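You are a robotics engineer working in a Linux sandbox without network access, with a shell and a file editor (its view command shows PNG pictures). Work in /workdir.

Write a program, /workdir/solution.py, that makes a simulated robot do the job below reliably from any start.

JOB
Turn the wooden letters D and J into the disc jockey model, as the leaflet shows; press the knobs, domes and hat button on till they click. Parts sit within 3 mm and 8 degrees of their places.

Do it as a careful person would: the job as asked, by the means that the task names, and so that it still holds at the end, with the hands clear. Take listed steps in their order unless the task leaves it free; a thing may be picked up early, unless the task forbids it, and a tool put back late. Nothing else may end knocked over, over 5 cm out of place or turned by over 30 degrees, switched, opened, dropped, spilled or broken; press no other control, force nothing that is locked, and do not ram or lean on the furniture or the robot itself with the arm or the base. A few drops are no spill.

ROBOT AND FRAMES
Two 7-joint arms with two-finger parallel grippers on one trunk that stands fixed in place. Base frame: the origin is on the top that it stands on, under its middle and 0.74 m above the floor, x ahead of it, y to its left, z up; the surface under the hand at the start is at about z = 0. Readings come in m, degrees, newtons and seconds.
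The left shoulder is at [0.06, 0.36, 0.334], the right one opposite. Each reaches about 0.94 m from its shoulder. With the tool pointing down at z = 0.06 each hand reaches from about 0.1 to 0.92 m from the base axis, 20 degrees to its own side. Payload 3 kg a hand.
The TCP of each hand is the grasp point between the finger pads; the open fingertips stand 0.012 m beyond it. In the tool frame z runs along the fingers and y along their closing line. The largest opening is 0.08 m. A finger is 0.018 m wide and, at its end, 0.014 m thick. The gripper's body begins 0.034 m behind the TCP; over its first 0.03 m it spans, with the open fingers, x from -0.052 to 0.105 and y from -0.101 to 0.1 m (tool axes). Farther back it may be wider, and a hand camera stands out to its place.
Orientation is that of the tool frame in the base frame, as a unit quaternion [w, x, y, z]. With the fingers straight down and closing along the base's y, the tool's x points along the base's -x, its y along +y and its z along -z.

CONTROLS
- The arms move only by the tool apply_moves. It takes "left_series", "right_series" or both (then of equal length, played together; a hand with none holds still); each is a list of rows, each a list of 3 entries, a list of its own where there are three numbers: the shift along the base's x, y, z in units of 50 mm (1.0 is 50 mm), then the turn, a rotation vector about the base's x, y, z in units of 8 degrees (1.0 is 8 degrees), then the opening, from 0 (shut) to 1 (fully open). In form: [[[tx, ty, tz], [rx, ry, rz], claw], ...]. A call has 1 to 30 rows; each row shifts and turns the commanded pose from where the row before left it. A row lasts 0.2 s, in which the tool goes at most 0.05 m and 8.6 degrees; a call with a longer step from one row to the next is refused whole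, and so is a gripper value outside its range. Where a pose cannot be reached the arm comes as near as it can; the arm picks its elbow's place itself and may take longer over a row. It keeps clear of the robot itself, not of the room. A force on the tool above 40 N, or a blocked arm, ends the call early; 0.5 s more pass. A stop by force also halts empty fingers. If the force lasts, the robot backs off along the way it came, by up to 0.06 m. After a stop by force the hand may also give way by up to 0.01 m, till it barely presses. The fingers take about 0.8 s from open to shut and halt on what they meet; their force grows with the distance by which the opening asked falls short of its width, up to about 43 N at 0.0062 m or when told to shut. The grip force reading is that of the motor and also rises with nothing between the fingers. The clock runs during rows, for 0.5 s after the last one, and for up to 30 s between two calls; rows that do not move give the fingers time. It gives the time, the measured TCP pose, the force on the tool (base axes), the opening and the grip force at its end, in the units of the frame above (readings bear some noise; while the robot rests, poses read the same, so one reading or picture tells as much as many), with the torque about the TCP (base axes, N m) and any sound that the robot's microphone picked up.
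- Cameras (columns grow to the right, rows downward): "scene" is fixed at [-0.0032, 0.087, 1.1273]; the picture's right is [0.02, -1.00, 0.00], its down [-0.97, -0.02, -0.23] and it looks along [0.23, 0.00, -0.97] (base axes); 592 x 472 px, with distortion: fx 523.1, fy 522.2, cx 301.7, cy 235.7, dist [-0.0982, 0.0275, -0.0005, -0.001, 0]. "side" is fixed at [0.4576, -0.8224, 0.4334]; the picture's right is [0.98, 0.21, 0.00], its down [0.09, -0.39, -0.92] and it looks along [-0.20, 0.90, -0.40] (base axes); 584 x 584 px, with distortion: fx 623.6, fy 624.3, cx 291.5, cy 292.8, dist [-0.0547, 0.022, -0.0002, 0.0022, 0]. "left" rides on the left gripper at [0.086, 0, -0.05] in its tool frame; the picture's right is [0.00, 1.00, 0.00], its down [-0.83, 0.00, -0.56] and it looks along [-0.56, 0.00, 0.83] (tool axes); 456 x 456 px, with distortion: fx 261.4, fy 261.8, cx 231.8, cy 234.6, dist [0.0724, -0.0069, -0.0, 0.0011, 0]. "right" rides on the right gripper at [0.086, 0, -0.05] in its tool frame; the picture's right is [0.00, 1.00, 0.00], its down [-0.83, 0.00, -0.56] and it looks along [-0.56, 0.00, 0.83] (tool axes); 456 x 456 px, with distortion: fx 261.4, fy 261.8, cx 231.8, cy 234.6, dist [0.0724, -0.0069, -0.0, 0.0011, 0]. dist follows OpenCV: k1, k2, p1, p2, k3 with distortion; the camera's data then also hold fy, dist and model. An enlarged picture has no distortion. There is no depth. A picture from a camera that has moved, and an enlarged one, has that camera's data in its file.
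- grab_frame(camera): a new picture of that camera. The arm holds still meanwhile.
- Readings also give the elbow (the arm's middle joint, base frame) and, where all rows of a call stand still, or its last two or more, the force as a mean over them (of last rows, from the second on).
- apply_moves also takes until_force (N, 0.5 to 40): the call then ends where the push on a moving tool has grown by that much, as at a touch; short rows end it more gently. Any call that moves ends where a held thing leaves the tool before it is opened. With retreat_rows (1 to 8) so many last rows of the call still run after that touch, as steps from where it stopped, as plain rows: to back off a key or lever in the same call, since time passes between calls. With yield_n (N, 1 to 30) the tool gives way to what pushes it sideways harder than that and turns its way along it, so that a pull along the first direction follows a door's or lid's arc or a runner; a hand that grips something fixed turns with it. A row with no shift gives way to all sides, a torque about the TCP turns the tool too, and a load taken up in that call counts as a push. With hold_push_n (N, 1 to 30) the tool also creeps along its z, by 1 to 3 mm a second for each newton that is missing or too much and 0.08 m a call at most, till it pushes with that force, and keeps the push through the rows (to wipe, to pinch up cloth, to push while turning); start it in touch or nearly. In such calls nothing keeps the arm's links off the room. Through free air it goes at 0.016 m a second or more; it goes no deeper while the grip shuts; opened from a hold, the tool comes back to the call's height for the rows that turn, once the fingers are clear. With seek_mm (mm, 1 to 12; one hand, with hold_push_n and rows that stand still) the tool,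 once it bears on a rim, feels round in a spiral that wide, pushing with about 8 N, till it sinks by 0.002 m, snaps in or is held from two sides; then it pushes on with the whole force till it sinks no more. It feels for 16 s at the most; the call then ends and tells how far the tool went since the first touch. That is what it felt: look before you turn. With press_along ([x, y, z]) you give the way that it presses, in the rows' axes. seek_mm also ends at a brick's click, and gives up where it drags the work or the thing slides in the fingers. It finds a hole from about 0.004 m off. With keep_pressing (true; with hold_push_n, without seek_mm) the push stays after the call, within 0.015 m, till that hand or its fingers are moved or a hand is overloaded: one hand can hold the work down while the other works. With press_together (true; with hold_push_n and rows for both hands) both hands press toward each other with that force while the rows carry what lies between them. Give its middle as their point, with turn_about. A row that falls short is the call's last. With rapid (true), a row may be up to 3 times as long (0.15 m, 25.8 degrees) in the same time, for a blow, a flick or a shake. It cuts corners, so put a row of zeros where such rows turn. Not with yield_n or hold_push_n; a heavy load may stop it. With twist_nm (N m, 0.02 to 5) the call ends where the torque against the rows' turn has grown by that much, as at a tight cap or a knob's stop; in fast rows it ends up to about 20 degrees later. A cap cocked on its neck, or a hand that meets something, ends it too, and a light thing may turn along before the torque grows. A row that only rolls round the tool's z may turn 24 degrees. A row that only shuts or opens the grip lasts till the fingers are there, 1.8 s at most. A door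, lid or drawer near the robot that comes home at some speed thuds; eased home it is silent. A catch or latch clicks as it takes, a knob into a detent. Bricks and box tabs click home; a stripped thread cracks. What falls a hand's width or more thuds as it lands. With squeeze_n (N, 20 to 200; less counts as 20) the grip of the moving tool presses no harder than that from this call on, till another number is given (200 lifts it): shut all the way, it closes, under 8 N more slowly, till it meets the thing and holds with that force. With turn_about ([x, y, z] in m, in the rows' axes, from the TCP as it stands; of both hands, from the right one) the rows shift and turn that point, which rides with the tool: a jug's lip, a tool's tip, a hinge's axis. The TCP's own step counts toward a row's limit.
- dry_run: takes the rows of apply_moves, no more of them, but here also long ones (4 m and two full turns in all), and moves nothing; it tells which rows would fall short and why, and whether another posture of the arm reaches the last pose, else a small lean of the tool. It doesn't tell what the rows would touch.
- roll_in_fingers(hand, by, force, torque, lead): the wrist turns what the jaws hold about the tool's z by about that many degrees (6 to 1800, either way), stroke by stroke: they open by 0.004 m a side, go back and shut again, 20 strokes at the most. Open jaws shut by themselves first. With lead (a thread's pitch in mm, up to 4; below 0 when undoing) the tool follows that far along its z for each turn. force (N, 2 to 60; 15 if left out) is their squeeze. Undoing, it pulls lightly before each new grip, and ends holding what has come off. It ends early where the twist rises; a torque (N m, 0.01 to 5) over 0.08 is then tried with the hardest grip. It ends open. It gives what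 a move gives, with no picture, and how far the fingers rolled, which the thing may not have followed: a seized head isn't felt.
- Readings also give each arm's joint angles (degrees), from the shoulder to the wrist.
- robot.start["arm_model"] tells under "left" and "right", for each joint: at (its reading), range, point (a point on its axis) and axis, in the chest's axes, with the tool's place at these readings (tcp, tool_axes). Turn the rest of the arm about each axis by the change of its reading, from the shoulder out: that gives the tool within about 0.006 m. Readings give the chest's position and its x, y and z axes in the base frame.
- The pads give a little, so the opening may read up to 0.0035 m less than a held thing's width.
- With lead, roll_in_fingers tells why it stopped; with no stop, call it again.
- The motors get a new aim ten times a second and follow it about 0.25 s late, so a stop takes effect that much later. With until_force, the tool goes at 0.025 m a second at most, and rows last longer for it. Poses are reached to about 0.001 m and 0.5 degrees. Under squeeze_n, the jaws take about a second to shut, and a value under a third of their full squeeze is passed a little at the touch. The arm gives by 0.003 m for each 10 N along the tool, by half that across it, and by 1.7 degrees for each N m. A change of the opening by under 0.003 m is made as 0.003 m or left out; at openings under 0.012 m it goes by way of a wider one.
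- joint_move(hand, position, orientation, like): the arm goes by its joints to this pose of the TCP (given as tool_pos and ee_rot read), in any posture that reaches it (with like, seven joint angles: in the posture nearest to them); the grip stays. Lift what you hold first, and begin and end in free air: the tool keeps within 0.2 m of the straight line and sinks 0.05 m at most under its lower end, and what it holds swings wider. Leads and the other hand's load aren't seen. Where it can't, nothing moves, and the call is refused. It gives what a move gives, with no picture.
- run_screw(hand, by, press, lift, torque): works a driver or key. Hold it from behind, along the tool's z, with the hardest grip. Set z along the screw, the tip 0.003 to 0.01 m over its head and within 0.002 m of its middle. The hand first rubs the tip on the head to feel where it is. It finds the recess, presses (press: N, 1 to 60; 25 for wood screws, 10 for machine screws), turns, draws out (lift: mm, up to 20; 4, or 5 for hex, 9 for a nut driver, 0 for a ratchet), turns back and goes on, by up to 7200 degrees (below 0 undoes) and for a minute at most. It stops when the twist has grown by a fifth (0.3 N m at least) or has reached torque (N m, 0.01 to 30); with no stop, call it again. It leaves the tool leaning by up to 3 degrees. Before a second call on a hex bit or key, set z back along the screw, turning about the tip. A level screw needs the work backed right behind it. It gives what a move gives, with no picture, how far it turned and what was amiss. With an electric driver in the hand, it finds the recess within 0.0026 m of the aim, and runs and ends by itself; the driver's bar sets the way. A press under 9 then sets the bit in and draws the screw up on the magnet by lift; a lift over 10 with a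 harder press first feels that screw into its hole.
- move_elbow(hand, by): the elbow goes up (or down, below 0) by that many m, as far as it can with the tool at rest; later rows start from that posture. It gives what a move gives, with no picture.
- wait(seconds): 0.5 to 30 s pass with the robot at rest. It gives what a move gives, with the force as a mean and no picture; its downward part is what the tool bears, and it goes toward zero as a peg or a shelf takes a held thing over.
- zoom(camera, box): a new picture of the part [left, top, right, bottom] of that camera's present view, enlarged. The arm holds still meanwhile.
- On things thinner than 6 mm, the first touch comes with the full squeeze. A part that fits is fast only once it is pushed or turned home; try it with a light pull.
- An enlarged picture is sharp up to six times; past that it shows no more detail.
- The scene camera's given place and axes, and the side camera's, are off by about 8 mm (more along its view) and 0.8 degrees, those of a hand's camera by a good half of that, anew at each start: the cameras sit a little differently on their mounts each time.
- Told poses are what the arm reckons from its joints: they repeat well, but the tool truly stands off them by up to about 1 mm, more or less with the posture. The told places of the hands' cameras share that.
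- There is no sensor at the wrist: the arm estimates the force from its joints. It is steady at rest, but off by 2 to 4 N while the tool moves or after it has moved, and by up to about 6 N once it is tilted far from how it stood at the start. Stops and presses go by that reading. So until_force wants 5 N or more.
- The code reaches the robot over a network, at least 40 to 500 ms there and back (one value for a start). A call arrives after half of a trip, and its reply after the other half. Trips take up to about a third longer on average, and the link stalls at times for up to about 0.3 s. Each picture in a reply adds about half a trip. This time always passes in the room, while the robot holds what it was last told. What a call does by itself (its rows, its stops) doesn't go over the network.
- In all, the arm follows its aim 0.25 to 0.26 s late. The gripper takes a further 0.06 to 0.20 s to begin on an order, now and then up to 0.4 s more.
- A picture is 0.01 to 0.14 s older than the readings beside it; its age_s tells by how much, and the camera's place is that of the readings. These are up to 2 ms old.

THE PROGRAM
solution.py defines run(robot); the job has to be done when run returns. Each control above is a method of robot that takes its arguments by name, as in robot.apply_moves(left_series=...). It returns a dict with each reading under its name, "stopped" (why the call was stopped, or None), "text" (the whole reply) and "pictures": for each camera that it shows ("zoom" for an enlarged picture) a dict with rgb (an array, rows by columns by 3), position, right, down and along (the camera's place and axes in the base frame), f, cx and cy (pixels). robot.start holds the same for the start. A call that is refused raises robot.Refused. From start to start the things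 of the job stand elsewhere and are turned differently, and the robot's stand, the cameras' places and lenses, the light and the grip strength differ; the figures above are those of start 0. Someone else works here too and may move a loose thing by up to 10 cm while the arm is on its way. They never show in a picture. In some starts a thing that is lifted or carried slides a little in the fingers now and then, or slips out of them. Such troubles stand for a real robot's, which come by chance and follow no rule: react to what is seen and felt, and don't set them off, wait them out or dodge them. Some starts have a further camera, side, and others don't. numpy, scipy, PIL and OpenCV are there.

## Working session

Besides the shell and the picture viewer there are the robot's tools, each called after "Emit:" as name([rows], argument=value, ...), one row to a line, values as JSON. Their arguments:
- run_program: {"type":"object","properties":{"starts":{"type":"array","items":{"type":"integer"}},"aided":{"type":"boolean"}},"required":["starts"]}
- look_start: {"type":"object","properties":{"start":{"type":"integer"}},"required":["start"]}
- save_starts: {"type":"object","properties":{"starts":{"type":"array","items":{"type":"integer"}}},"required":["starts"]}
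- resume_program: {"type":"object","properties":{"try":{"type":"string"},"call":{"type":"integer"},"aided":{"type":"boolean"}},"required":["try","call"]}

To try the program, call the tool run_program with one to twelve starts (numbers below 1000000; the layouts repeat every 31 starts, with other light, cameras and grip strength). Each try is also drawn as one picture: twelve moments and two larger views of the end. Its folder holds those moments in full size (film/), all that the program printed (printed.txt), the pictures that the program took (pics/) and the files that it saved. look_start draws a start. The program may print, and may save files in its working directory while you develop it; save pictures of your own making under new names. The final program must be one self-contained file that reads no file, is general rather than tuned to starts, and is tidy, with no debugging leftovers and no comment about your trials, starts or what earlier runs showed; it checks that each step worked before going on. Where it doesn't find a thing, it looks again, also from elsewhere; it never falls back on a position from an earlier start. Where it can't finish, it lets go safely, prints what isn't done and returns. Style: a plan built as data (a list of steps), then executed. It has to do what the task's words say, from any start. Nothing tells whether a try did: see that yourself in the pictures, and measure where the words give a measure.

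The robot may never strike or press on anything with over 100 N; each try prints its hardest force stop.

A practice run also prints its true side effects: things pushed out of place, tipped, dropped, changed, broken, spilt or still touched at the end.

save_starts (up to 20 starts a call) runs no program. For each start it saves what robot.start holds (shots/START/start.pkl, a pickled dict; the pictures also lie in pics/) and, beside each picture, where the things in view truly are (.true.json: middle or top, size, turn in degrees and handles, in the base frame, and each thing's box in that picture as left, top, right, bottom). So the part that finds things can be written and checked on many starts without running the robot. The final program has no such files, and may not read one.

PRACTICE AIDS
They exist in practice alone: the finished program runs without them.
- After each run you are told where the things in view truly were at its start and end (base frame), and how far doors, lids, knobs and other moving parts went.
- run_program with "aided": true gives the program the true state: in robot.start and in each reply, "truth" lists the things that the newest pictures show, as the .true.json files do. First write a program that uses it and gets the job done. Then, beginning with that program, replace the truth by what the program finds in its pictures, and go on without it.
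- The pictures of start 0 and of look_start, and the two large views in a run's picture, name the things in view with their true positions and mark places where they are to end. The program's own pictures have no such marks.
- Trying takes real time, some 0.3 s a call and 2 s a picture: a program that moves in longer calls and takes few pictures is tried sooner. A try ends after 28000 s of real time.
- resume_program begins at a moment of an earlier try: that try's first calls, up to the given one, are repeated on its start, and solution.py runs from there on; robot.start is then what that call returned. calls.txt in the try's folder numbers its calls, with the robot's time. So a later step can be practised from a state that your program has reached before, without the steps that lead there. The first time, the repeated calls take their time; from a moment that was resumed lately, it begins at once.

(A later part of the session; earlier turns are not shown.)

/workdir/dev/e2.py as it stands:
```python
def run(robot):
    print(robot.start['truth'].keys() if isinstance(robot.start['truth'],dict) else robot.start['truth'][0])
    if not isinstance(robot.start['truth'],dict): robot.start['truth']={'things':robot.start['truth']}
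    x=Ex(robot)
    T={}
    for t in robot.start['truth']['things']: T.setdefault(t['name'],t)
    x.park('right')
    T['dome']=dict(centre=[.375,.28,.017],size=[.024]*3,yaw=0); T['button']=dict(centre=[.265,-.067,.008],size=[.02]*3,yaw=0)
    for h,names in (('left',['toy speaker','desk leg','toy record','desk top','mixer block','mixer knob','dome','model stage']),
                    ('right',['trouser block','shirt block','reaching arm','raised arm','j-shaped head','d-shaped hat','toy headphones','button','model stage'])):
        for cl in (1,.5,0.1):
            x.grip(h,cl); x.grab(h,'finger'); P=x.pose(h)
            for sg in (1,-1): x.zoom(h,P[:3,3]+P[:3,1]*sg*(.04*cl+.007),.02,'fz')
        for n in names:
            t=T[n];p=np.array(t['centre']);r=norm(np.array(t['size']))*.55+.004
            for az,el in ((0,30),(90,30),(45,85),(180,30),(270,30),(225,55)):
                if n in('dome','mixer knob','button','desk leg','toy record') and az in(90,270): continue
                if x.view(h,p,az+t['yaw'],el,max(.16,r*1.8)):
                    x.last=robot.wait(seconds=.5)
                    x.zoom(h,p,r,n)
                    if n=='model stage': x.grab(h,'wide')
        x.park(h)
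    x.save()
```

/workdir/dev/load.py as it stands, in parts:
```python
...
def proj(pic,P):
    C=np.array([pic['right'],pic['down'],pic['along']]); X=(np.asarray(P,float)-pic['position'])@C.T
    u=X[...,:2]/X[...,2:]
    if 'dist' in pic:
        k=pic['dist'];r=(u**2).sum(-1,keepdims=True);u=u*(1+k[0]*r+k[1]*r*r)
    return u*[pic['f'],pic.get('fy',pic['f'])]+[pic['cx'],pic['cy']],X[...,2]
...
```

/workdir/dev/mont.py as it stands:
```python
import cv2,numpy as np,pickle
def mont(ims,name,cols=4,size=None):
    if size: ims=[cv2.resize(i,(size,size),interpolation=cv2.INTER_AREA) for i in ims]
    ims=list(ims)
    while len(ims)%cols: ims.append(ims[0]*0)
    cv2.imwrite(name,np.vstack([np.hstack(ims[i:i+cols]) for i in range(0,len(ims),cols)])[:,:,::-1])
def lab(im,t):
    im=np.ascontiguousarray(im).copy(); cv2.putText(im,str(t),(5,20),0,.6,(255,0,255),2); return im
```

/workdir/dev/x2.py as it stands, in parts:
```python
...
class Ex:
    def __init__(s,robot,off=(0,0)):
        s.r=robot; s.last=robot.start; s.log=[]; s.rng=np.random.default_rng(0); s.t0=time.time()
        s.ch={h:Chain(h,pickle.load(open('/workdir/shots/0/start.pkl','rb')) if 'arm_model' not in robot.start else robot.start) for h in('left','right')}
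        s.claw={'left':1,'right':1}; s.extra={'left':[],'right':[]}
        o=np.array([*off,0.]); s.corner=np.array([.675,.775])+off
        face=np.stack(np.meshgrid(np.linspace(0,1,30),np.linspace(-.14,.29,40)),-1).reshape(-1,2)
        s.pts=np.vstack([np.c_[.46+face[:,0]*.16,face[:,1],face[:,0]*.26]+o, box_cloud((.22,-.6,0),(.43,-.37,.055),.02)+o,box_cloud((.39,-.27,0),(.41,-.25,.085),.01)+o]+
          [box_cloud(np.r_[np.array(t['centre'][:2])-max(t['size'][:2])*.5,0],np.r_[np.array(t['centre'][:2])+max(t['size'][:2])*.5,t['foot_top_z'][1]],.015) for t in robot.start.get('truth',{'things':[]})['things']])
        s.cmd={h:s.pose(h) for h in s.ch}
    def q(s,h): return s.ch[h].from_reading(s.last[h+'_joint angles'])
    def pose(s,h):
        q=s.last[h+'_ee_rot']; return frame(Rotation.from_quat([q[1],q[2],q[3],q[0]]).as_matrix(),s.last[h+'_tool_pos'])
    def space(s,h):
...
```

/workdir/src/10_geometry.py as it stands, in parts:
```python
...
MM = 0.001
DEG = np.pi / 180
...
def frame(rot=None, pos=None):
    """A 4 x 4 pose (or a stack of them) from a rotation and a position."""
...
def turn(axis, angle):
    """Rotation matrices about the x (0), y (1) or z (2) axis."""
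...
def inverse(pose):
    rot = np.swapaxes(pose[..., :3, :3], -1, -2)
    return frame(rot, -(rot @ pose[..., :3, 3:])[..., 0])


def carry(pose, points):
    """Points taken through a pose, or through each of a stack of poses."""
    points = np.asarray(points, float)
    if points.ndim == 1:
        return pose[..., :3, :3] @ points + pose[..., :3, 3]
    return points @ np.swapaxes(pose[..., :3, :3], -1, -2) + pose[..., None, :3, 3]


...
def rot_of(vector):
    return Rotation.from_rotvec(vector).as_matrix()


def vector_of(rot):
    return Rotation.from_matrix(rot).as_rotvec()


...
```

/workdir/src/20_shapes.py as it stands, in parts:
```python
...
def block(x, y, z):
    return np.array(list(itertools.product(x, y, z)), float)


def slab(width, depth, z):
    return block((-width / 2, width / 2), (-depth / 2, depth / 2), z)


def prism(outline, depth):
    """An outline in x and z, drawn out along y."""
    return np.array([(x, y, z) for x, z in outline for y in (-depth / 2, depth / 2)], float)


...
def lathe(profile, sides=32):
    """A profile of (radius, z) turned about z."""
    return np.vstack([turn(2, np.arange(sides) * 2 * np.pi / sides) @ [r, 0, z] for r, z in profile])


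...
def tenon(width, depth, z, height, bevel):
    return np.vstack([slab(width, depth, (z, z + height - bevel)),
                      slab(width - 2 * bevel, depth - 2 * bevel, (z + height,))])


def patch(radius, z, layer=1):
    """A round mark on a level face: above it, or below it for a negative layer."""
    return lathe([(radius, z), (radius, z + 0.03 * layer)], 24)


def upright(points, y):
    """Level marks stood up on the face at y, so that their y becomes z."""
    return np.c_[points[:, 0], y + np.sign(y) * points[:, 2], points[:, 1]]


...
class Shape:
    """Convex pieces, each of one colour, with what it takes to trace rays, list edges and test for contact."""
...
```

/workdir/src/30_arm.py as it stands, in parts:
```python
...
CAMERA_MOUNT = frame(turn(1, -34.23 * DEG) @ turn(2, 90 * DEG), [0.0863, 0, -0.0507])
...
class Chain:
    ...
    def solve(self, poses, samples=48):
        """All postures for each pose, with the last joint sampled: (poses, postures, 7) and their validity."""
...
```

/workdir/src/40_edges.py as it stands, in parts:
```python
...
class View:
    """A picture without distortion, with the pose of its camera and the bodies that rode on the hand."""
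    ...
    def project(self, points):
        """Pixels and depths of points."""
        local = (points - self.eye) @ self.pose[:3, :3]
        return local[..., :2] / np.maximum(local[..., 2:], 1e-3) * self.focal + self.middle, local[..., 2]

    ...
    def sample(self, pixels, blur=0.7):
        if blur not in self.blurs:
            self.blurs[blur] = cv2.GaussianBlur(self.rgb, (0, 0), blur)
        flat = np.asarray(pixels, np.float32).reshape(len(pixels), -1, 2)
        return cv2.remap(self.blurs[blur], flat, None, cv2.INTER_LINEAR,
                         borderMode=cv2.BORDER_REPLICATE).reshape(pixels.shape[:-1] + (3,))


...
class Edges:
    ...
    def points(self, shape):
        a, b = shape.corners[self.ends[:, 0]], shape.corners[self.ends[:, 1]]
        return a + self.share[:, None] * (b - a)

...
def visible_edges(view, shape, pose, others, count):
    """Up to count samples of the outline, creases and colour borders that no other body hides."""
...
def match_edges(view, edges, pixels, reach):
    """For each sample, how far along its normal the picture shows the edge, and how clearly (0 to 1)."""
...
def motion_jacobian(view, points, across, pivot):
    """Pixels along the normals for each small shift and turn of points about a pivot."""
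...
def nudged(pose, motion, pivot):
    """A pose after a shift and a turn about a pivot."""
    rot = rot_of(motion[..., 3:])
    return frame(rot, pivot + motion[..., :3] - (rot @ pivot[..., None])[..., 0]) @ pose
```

View /workdir/tmp/a.png

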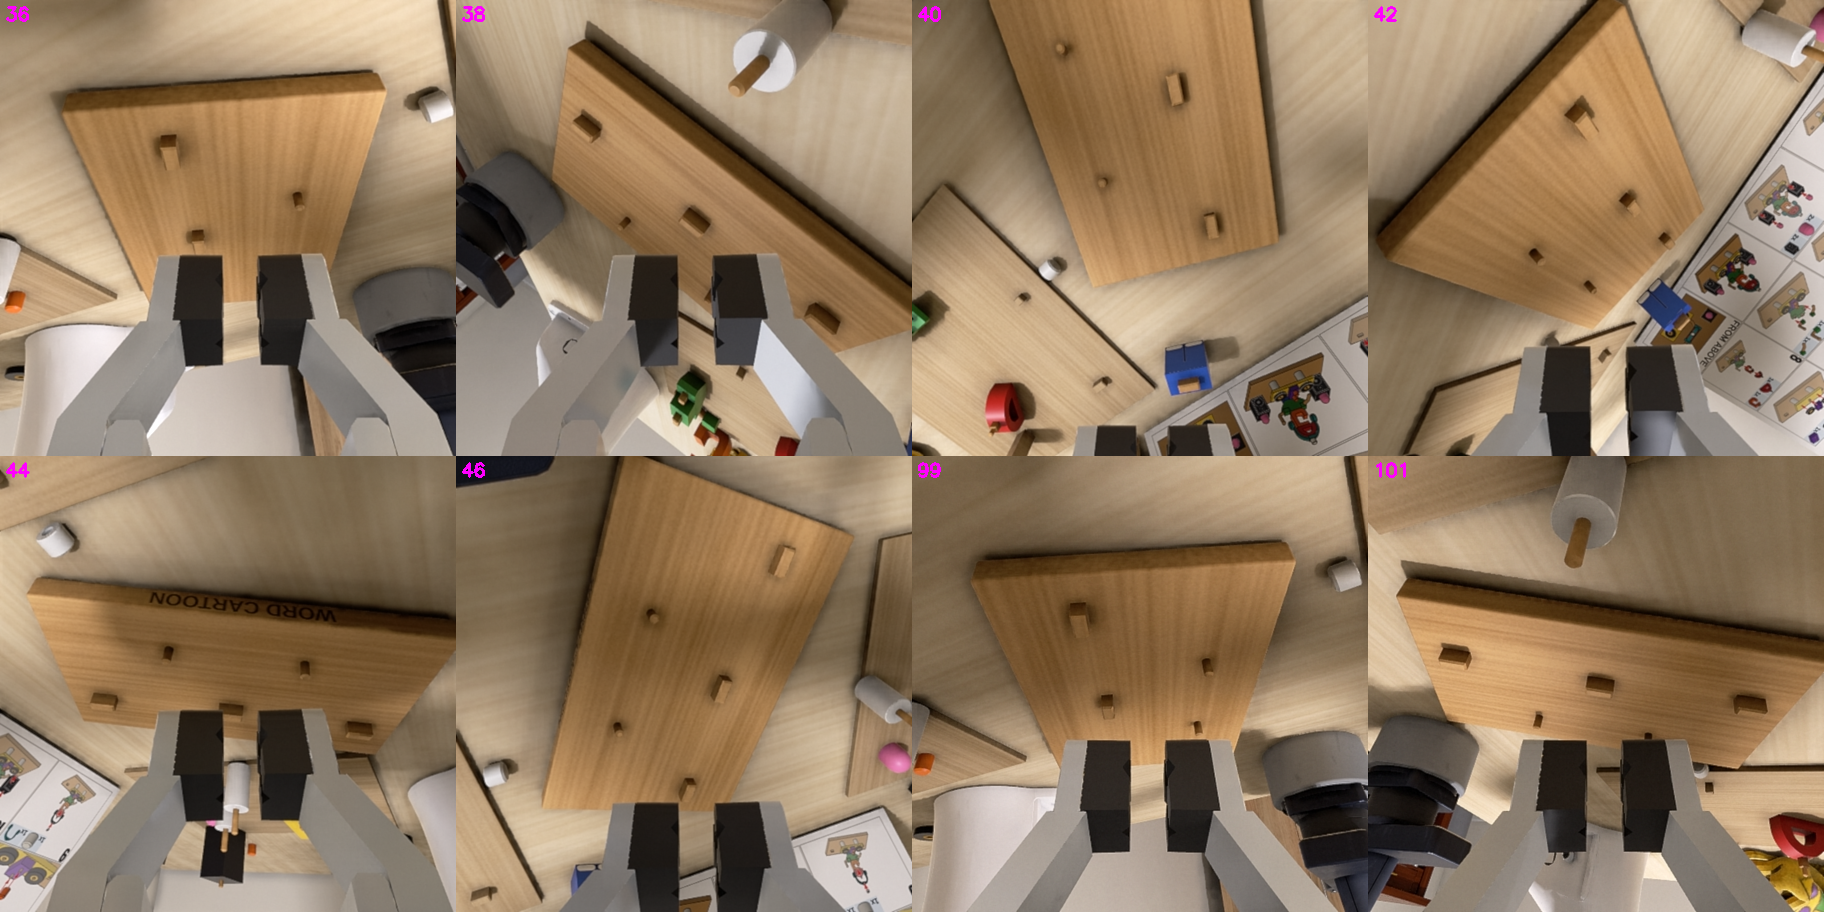

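```bash
cd /workdir/dev; cat > models.py <<'E'
from load import *
W='wood'
def at(p,x=0,y=0,z=0): return p+[x,y,z]
M={}
def model(**init):
    def d(f): M[f.__name__]=(f,init); return f
    return d
@model(w=44,d=40,h=61,r=3,ph=9,b=1,R1=15,z1=19,R2=8.5,z2=45,r1=4.5,r2=3,t1=1.8,t2=1.5)
def speaker(w,d,h,r,ph,b,R1,z1,R2,z2,r1,r2,t1,t2):
    P=[('black',slab(w,d,(0,h))),(W,peg(r,h,ph,b))]
    for R,z,q,t in((R1,z1,r1,t1),(R2,z2,r2,t2)):
        P+=[(c,upright(at(patch(a,0,i+1),0,z),-d/2)) for i,(c,a) in enumerate((('grey',R),('black',R-t),('grey',q)))]
    return P
@model(w=28,d=48,h=14,r=2.5,ph=7,b=.8,y=12)
def mixer(w,d,h,r,ph,b,y): return [('purple',slab(w,d,(0,h)))]+[(W,at(peg(r,h,ph,b),0,s*y)) for s in(1,-1)]
@model(w=136,d=54,h=9,tw=8,td=18,th=8,b=1,x=42,r=3.5)
def desk(w,d,h,tw,td,th,b,x,r): return [('yellow',slab(w,d,(0,h))),(W,tenon(tw,td,h,th,b))]+[('hole',at(patch(r,h),s*x)) for s in(1,-1)]
@model(w=38,d=24,h=46,tw=20,td=8,th=10,b=1)
def trousers(w,d,h,tw,td,th,b): return [('blue',slab(w,d,(0,h))),(W,tenon(tw,td,h,th,b))]
@model(w=72,d=24,h=38,wb=38,z1=18,z2=24,wt=36,tw=14,td=7,th=10,b=1,x=27,sw=7,sh=9)
def shirt(w,d,h,wb,z1,z2,wt,tw,td,th,b,x,sw,sh):
    return [('green',prism([(s*a,z) for s in(1,-1) for a,z in((wb/2,0),(w/2,z1),(w/2,z2))],d)),('green',slab(wt,d,(z2,h))),(W,tenon(tw,td,h,th,b))]+[(W,at(tenon(sw,sw,z2,sh,b),s*x)) for s in(1,-1)]
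@model(r=12,h=40,c=.6,pr=3,ph=21,b=1)
def leg(r,h,c,pr,ph,b): return [('white',lathe([(r,0),(r,h-c),(r-c,h)])),(W,peg(pr,h,ph,b))]
@model(r=21,h=9,lr=8.2,hr=4.4)
def record(r,h,lr,hr): return [('black',lathe([(r,0),(r,h)],48)),('yellow',patch(lr,h)),('black',patch(hr,h,2))]
@model(r=7,h=15,c=1.5,ch=1.5)
def knob(r,h,c,ch): return [('orange',lathe([(r,0),(r,h-ch),(r-c,h)]))]
@model(r=8,h=14,c=1.5,ch=1.5,hr=3.5)
def button(r,h,c,ch,hr): return [('white',lathe([(r,0),(r,h-ch),(r-c,h)])),('hole',patch(hr,0,-1))]
@model(r=11,h=24,z1=14,r2=9.5,z2=19,r3=5.5,z3=22.6)
def dome(r,h,z1,r2,z2,r3,z3): return [('pink',lathe([(r,0),(r,z1),(r2,z2),(r3,z3),(.3,h)]))]
@model(w=250,d=160,h=18,lx=42,ly=-38,r=3,ph=11,ty=30,tw=20,td=8,th=11,sx=98,sy=35,sw=20,sd=8,b=1)
def stage(w,d,h,lx,ly,r,ph,ty,tw,td,th,sx,sy,sw,sd,b):
    return [(W,slab(w,d,(0,h))),(W,at(tenon(tw,td,h,th,b),0,ty))]+[(W,at(peg(r,h,ph,b),s*lx,ly)) for s in(1,-1)]+[(W,at(tenon(sw,sd,h,th,b),s*sx,sy)) for s in(1,-1)]
try: exec(open('models2.py').read())
except FileNotFoundError: pass
E
cat > ba.py <<'E'
from models import *
import json,copy
from scipy import sparse
from scipy.sparse.linalg import spsolve
def pic_pose(p):
    u,_,vt=np.linalg.svd(np.array([p['right'],p['down'],p['along']]).T); return frame(u@vt,p['position'])
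def tool_pose(l):
    s=l['state'];h=l['cam'];q=s[h+'_ee_rot'];return frame(Rotation.from_quat([q[1],q[2],q[3],q[0]]).as_matrix(),s[h+'_tool_pos'])
def finger_shape():
    return Shape([('black',block((-9,9),(0,8),(-6,12))),('white',block((-9,9),(8,14.5),(-6,12))),('white',np.vstack([block((-9,9),(7,15),(-6,)),block((-10.5,10.5),(14,27),(-34,))]))])
FS=finger_shape()
def corners(name,p): return np.vstack([c for _,c in M[name][0](**p)])*MM
class BA:
    def __init__(s): s.views=[];s.objs={};s.mount={};s.dims={};s.fixed={};s.tool=False
    def add(s,l,objs,key=None):
        v=View(l['pic'],None);v.l=l;v.key=key or l['cam'];v.objs=objs;v.own=np.eye(4);s.mount.setdefault(v.key,np.eye(4));s.views.append(v);s.place(v)
    def place(s,v):
        base=tool_pose(v.l)@CAMERA_MOUNT if s.tool else pic_pose(v.l['pic'])
        v.pose=base@v.own@s.mount[v.key];T=base@v.own@inverse(CAMERA_MOUNT);w=v.l['state'][v.l['cam']+'_gripper_width']
        v.riders=[(FS,T@frame(turn(2,a))@frame(pos=[0,w/2,0])) for a in(0,np.pi)]
    def obj(s,key,name,pose): s.objs[key]=[name,pose]; s.dims.setdefault(name,dict(M[name][1]))
    def shape(s,n): return Shape(M[n][0](**s.dims[n]))
    def step(s,reach,dims=True,own=(.0007,.002),dsig=1.5,only=None,mount=True):
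        idx={};n=0
        def slot(k,m):
            nonlocal n
            if k not in idx: idx[k]=np.arange(n,n+m);n+=m
            return idx[k]
        names={s.objs[o][0] for v in s.views for o in v.objs if only is None or o in only}
        sh={k:s.shape(k) for k in names};D={}
        for k in names:
            D[k]=np.array([(corners(k,{**s.dims[k],a:b+.01})-sh[k].corners)/.01 for a,b in s.dims[k].items()])
        rows=[];stat=[]
        for vi,v in enumerate(s.views):
            for o in v.objs:
                if only is not None and o not in only: continue
                k,P=s.objs[o];e=visible_edges(v,sh[k],P,[],500)
                if len(e.share)<8: continue
                X=carry(P,e.points(sh[k]));px=v.project(X)[0];off,w=match_edges(v,e,px,reach);v.dbg=(px,px+off[:,None]*e.across,w)
                Jo=motion_jacobian(v,X,e.across,P[:3,3]);Jc=-motion_jacobian(v,X,e.across,v.eye);R=v.pose[:3,:3];Jc=np.c_[Jc[:,:3]@R,Jc[:,3:]@R]
                dd=D[k][:,e.ends[:,0]]*(1-e.share[:,None])+D[k][:,e.ends[:,1]]*e.share[:,None]
                Jd=np.einsum('pnj,nj->np',dd,Jo[:,:3]@P[:3,:3])*dims
                rows.append((np.r_[slot(('o',o),6),slot(('m',v.key),6),slot(('v',vi),6),slot(('d',k),len(D[k]))],np.c_[Jo,Jc*mount,Jc,Jd],off,w))
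                stat.append((o,np.median(abs(off[w>.3])) if (w>.3).any() else 9))
        pri=np.zeros(n);cur=np.zeros(n)
        for (t,k),i in idx.items():
            if t=='o': pri[i]=1/np.array([.02]*3+[.3]*3)**2
            if t=='m': pri[i]=1/np.array([.01]*3+[.02]*3)**2
            if t=='v': pri[i]=1/np.repeat(own,3)**2;cur[i]=np.r_[s.views[k].own[:3,3],vector_of(s.views[k].own[:3,:3])]
            if t=='d': pri[i]=[1e6 if a in s.fixed.get(k,()) else 1/dsig**2 for a in s.dims[k]];cur[i]=[(b-M[k][1][a])*(a in s.fixed.get(k,())) for a,b in s.dims[k].items()]
        x=np.zeros(n);sig=max(.5,reach/4)
        for it in range(6):
            H=np.diag(pri);g=-pri*cur
            for i,J,r,w in rows:
                ww=w/(1+((r-J@x[i])/(sig*(2 if it<2 else 1)))**2)**(1 if it<3 else 2)/(2*sig)**2;H[np.ix_(i,i)]+=J.T@(J*ww[:,None]);g[i]+=J.T@(ww*r)
            x=np.linalg.solve(H,g)
        s.sd={k:np.sqrt(np.diag(np.linalg.inv(H))[i]) for k,i in idx.items() if k[0] in'dm'} if reach<4 else {}
        for (t,k),i in idx.items():
            d=x[i]
            if t=='o': s.objs[k][1]=nudged(s.objs[k][1],d,s.objs[k][1][:3,3])
            if t=='m': s.mount[k]=s.mount[k]@frame(rot_of(d[3:]),d[:3])
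            if t=='v': s.views[k].own=s.views[k].own@frame(rot_of(d[3:]),d[:3])
            if t=='d': s.dims[k]={a:b+c for (a,b),c in zip(s.dims[k].items(),d)}
        for v in s.views: s.place(v);v.blurs={}
        return {o:round(float(np.mean([b for a,b in stat if a==o])),2) for o in dict(stat)}
    def report(s,names=None):
        for k,m in s.mount.items(): print(k,(m[:3,3]/MM).round(2),(vector_of(m[:3,:3])/DEG).round(3))
        O=np.array([np.r_[v.own[:3,3]/MM,vector_of(v.own[:3,:3])/DEG] for v in s.views]);print('own rms',np.sqrt((O**2).mean(0)).round(3))
        for k,d in s.dims.items():
            if names is None or k in names: print(k,', '.join('%s=%.2f'%a for a in d.items()))
    def draw(s,objs,f,cols=6,size=330,crop=None):
        ims=[]
        for o in objs:
            k,P=s.objs[o];sh=s.shape(k)
            for i,v in enumerate(s.views):
                if o in v.objs:
                    im=cv2.resize(v.l['pic']['rgb'],None,fx=2,fy=2,interpolation=cv2.INTER_CUBIC);e=visible_edges(v,sh,P,[],400)
                    for p in v.project(carry(P,e.points(sh)))[0]: cv2.circle(im,tuple(np.round((p*2+.5)*8).astype(int)),14,(0,255,255) if k not in('phones',) else (255,0,0),-1,cv2.LINE_AA,3)
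                    ims.append(lab(im,i))
        mont(ims,f,cols,size)
    def save(s,f): pickle.dump(dict(objs=s.objs,mount=s.mount,dims=s.dims,own={id_:v.own for id_,v in enumerate(s.views)}),open(f,'wb'))
    def load(s,f):
        d=pickle.load(open(f,'rb'));s.objs.update(d['objs']);s.mount.update(d['mount'])
        for k,v in d['dims'].items(): s.dims[k]={a:v.get(a,b) for a,b in M[k][1].items()}
        for i,v in enumerate(s.views): v.own=d['own'].get(i,v.own);s.place(v)
NAMES={'toy speaker':'speaker','mixer block':'mixer','desk top':'desk','trouser block':'trousers','shirt block':'shirt','desk leg':'leg','toy record':'record','mixer knob':'knob','dome':'dome','model stage':'stage','button':'button','j-shaped head':'head','d-shaped hat':'hat','toy headphones':'phones','reaching arm':'reach','raised arm':'raised'}
def setup():
    L=pickle.load(open('../runs/006_start0/log.pkl','rb'));b=BA();T={}
    for t in json.load(open('../shots/0/pics/000_scene.true.json'))['things']: T.setdefault(t['name'],t)
    T['dome']=dict(centre=[.375,.28,.017],yaw=0,foot_top_z=[.006]);T['button']=dict(centre=[.265,-.067,.008],yaw=0,foot_top_z=[0])
    for a,n in NAMES.items():
        t=T[a]
        if n in M: b.obj(n,n,frame(turn(2,t['yaw']*DEG),t['centre'][:2]+t['foot_top_z'][:1]))
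    for l in L:
        if l['tag'] in NAMES: b.add(l,[NAMES[l['tag']]] if NAMES[l['tag']] in M else [])
    b.fixed=dict(speaker='wd',mixer='wd',desk='wd',trousers='wd',shirt='wd',stage='wd',leg='r',record='r',knob='r');b.fixed={k:list(v) for k,v in b.fixed.items()}
    return b
E
python3 - <<'E'
from ba import *
b=setup();O=['speaker','mixer','desk','trousers','shirt','stage','leg']
for r in (45,45,30,30,20,20,12): print(b.step(r,dims=False,own=(.0003,.001),only=O))
for r in (12,12,8,8,5,5,3,3): print(b.step(r,only=O))
b.report(O);b.save('../tmp/ba1.pkl');b.draw(O,'../tmp/a.png',8,250)
E
```

```text
{'speaker': 10.76, 'leg': 16.81, 'desk': 7.84, 'mixer': 16.68, 'stage': 5.55, 'trousers': 11.27, 'shirt': 9.62}
{'speaker': 1.18, 'leg': 1.28, 'desk': 0.74, 'mixer': 0.41, 'stage': 2.02, 'trousers': 0.58, 'shirt': 2.01}
{'speaker': 0.98, 'leg': 1.29, 'desk': 0.95, 'mixer': 0.32, 'stage': 1.8, 'trousers': 0.44, 'shirt': 1.92}
{'speaker': 0.88, 'leg': 1.08, 'desk': 0.72, 'mixer': 0.22, 'stage': 1.48, 'trousers': 0.35, 'shirt': 1.88}
{'speaker': 0.86, 'leg': 1.13, 'desk': 0.7, 'mixer': 0.22, 'stage': 1.41, 'trousers': 0.39, 'shirt': 1.71}
{'speaker': 0.75, 'leg': 0.82, 'desk': 0.51, 'mixer': 0.16, 'stage': 1.29, 'trousers': 0.25, 'shirt': 1.55}
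{'speaker': 0.9, 'leg': 0.75, 'desk': 0.51, 'mixer': 0.2, 'stage': 1.2, 'trousers': 0.21, 'shirt': 1.26}
{'speaker': 0.65, 'leg': 0.5, 'desk': 0.41, 'mixer': 0.19, 'stage': 1.11, 'trousers': 0.19, 'shirt': 1.01}
{'speaker': 0.17, 'leg': 0.37, 'desk': 0.24, 'mixer': 0.13, 'stage': 0.61, 'trousers': 0.14, 'shirt': 0.17}
{'speaker': 0.14, 'leg': 0.31, 'desk': 0.24, 'mixer': 0.12, 'stage': 0.55, 'trousers': 0.14, 'shirt': 0.17}
{'speaker': 0.13, 'leg': 0.2, 'desk': 0.21, 'mixer': 0.12, 'stage': 0.46, 'trousers': 0.12, 'shirt': 0.16}
{'speaker': 0.12, 'leg': 0.19, 'desk': 0.21, 'mixer': 0.11, 'stage': 0.4, 'trousers': 0.12, 'shirt': 0.15}
{'speaker': 0.11, 'leg': 0.15, 'desk': 0.2, 'mixer': 0.11, 'stage': 0.34, 'trousers': 0.09, 'shirt': 0.14}
{'speaker': 0.12, 'leg': 0.14, 'desk': 0.2, 'mixer': 0.11, 'stage': 0.34, 'trousers': 0.09, 'shirt': 0.14}
{'speaker': 0.11, 'leg': 0.11, 'desk': 0.19, 'mixer': 0.11, 'stage': 0.28, 'trousers': 0.08, 'shirt': 0.13}
left [-2.62  3.73  2.43] [-0.041 -0.017  0.523]
right [-2.12 -3.47  2.83] [-0.144  0.139  0.01 ]
own rms [0.132 0.211 0.196 0.02  0.016 0.018]
speaker w=44.00, d=40.00, h=62.08, r=3.06, ph=6.88, b=-0.02, R1=16.15, z1=21.09, R2=7.76, z2=47.15, r1=4.94, r2=2.41, t1=2.33, t2=1.14
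mixer w=28.00, d=48.00, h=13.93, r=2.50, ph=7.06, b=1.02, y=12.99
desk w=136.00, d=54.00, h=9.73, tw=8.11, td=18.13, th=7.27, b=1.19, x=43.21, r=3.25
trousers w=38.00, d=24.00, h=46.06, tw=18.10, td=8.08, th=10.05, b=1.22
shirt w=72.00, d=24.00, h=39.02, wb=38.12, z1=17.03, z2=24.00, wt=35.03, tw=14.08, td=8.06, th=9.00, b=1.11, x=26.98, sw=7.16, sh=10.13
leg r=12.00, h=38.82, c=-0.00, pr=2.98, ph=21.55, b=1.19
stage w=250.00, d=160.00, h=14.41, lx=41.10, ly=-39.79, r=0.23, ph=10.18, ty=27.97, tw=18.02, td=0.09, th=10.67, sx=96.35, sy=33.74, sw=18.50, sd=0.02, b=-0.07
```

View /workdir/tmp/a.png

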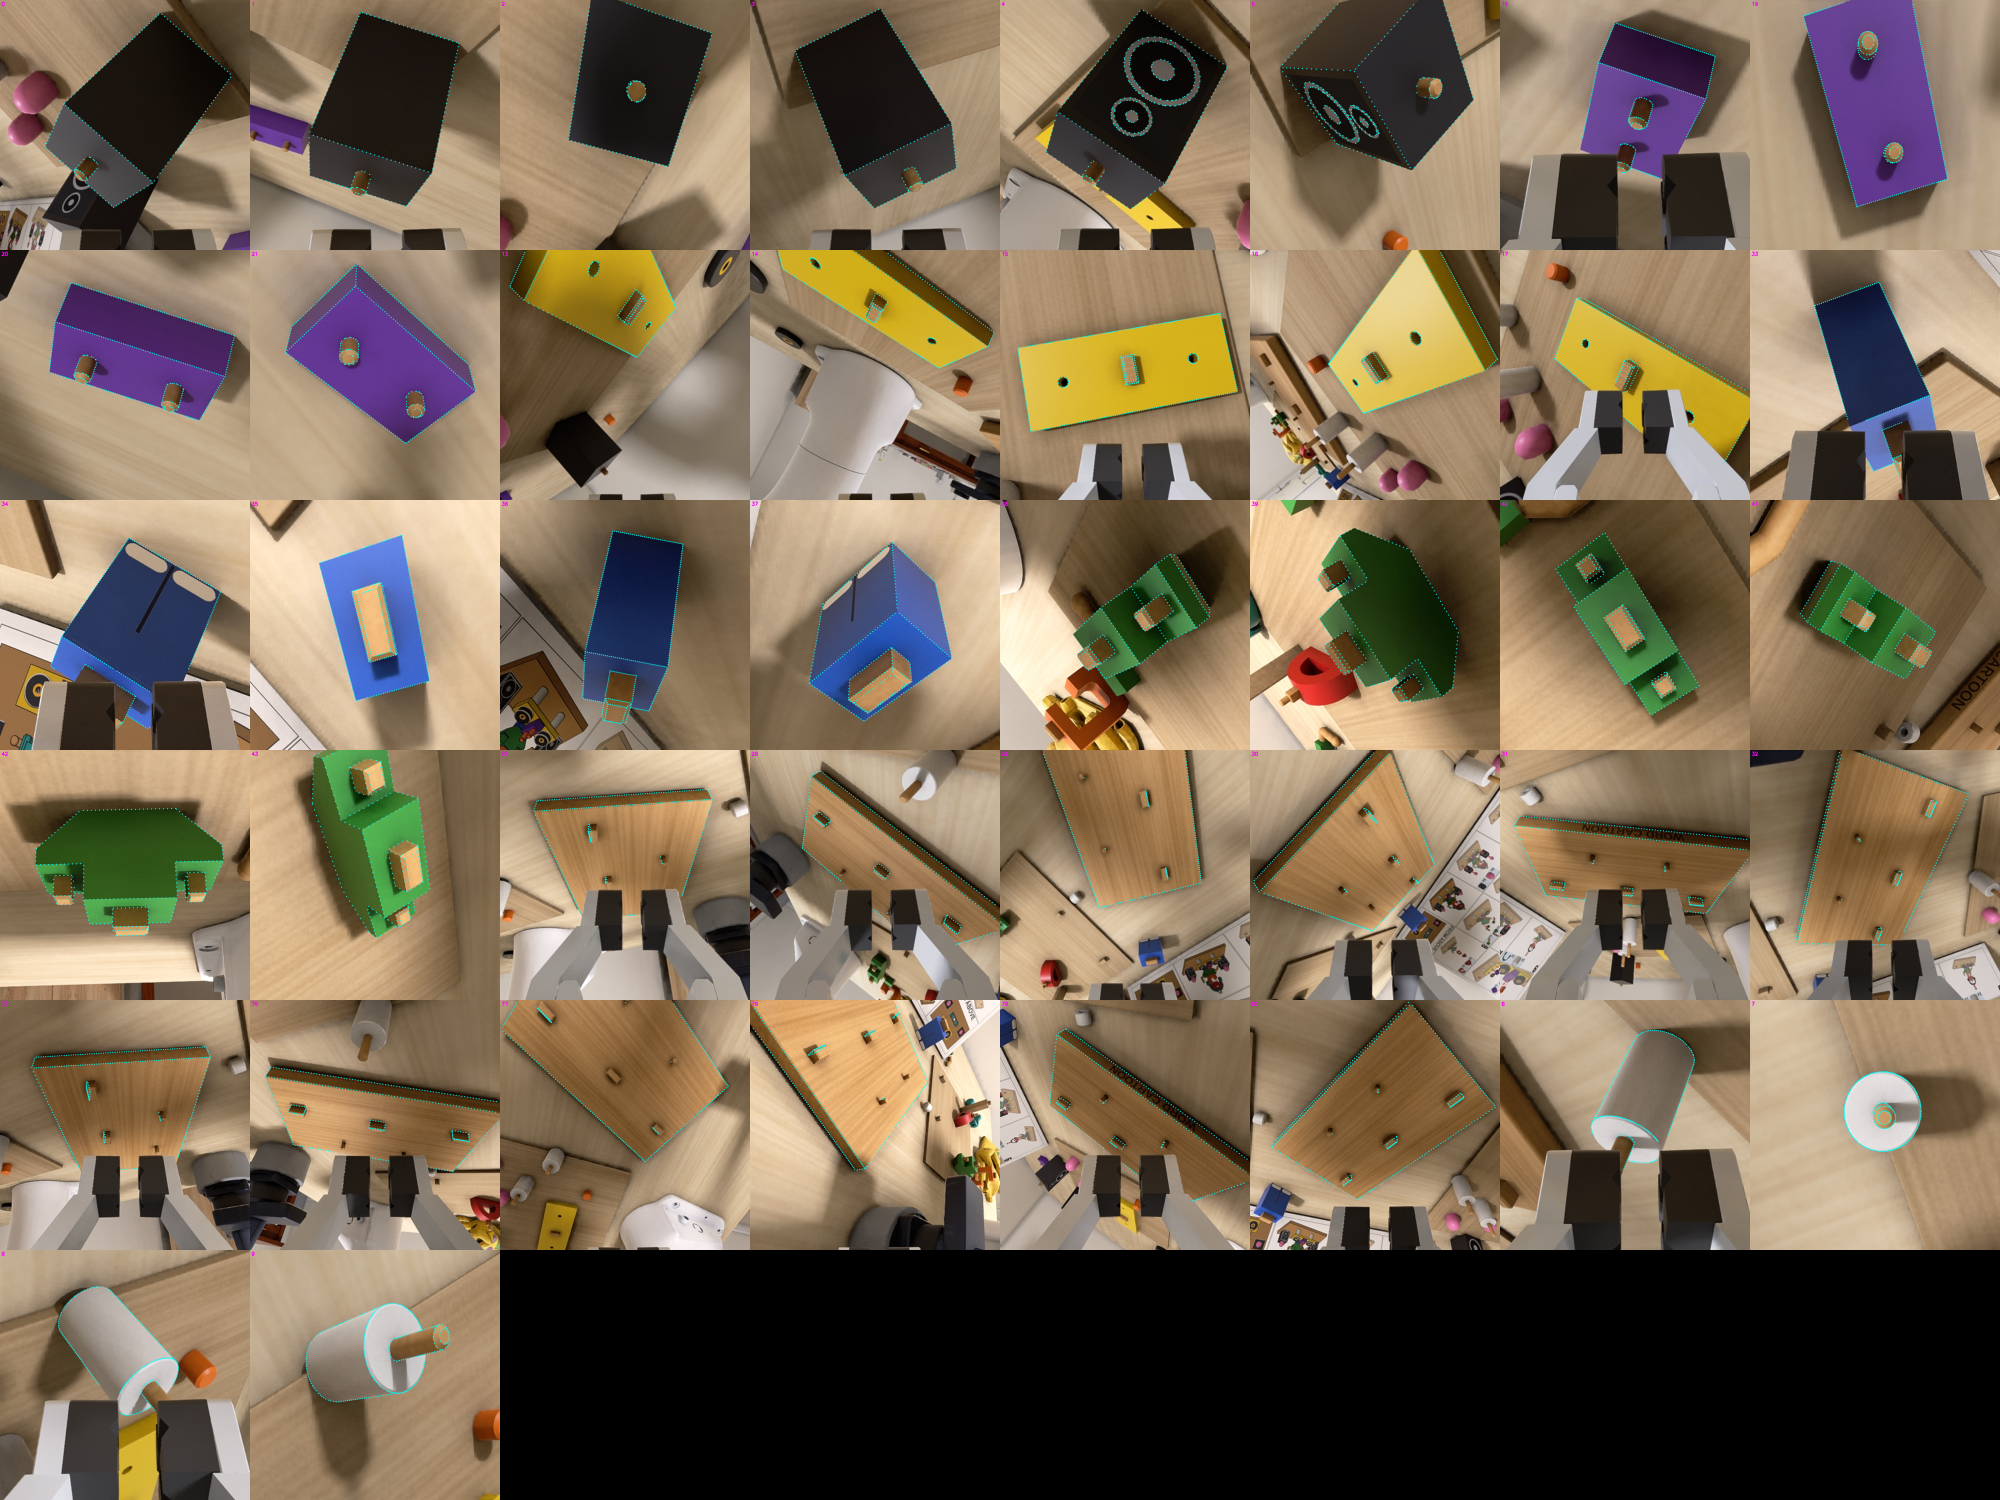

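```bash
cd /workdir/dev; python3 - <<'E'
from ba import *
b=setup();b.load('../tmp/ba1.pkl')
L=pickle.load(open('../runs/006_start0/log.pkl','rb'))
V={i:v for v in b.views for i,l in enumerate(L) if l['tag']==v.l['tag'] and np.allclose(l['pic']['position'],v.l['pic']['position'])}
def rect(v,P,y,xr=(-32,32),zr=(-4,60),k=10):
    X,Z=np.meshgrid(np.arange(xr[0]*k,xr[1]*k)/k,np.arange(zr[1]*k,zr[0]*k,-1)/k)
    im=v.sample(v.project(carry(P,np.stack([X,X*0+y,Z],-1)*MM))[0]);im=(255*(im/255)**.7).astype('u1')
    for x in range(xr[0],xr[1]):
        if x%5==0: im[::(2 if x%10==0 else 6),(x-xr[0])*k]=(0,0,255);cv2.putText(im,str(x),((x-xr[0])*k-8,12),0,.4,(0,0,0))
    for z in range(zr[0]+1,zr[1]):
        if z%5==0: im[(zr[1]-z)*k,::(2 if z%10==0 else 6)]=(0,0,255);cv2.putText(im,str(z),(0,(zr[1]-z)*k),0,.4,(0,0,0))
    return im
PJ=frame(turn(2,13*DEG),[.233,-.34,0]);PD=frame(turn(2,145*DEG),[.338,-.216,.006])
for i in (79,81): print(carry(inverse(PJ),V[i].eye))
PH=frame(turn(2,-97*DEG)@turn(0,90*DEG),[.427,-.324,.013])
ims=[rect(V[79],PJ,10),rect(V[81],PJ,-10),rect(V[87],PD,-10),rect(V[91],PH,6,(-48,48),(-48,48),20/3.)[:640,:640] if 0 else cv2.resize(rect(V[91],PH,6,(-48,48),(-48,48),7),(640,640))]
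PR=frame(turn(2,-90*DEG)@turn(0,-90*DEG),[.205,-.285,.012]);ims.append(cv2.resize(rect(V[72],PR,0,(-40,40),(-40,40),8),(640,640)))
PA=frame(turn(2,-124*DEG)@turn(0,-90*DEG),[.485,-.145,.007]);ims.append(rect(V[75],PA,0,(-32,32),(-32,32)))
mont(ims,'../tmp/a.png',3)
mont([V[i].l['pic']['rgb'] for i in (68,69,70,72,73,74,75,76)],'../tmp/b.png',4)
E
```

```text
[-0.00291362  0.13411408  0.10858252]
[ 0.00113493 -0.13747418  0.1070798 ]
```

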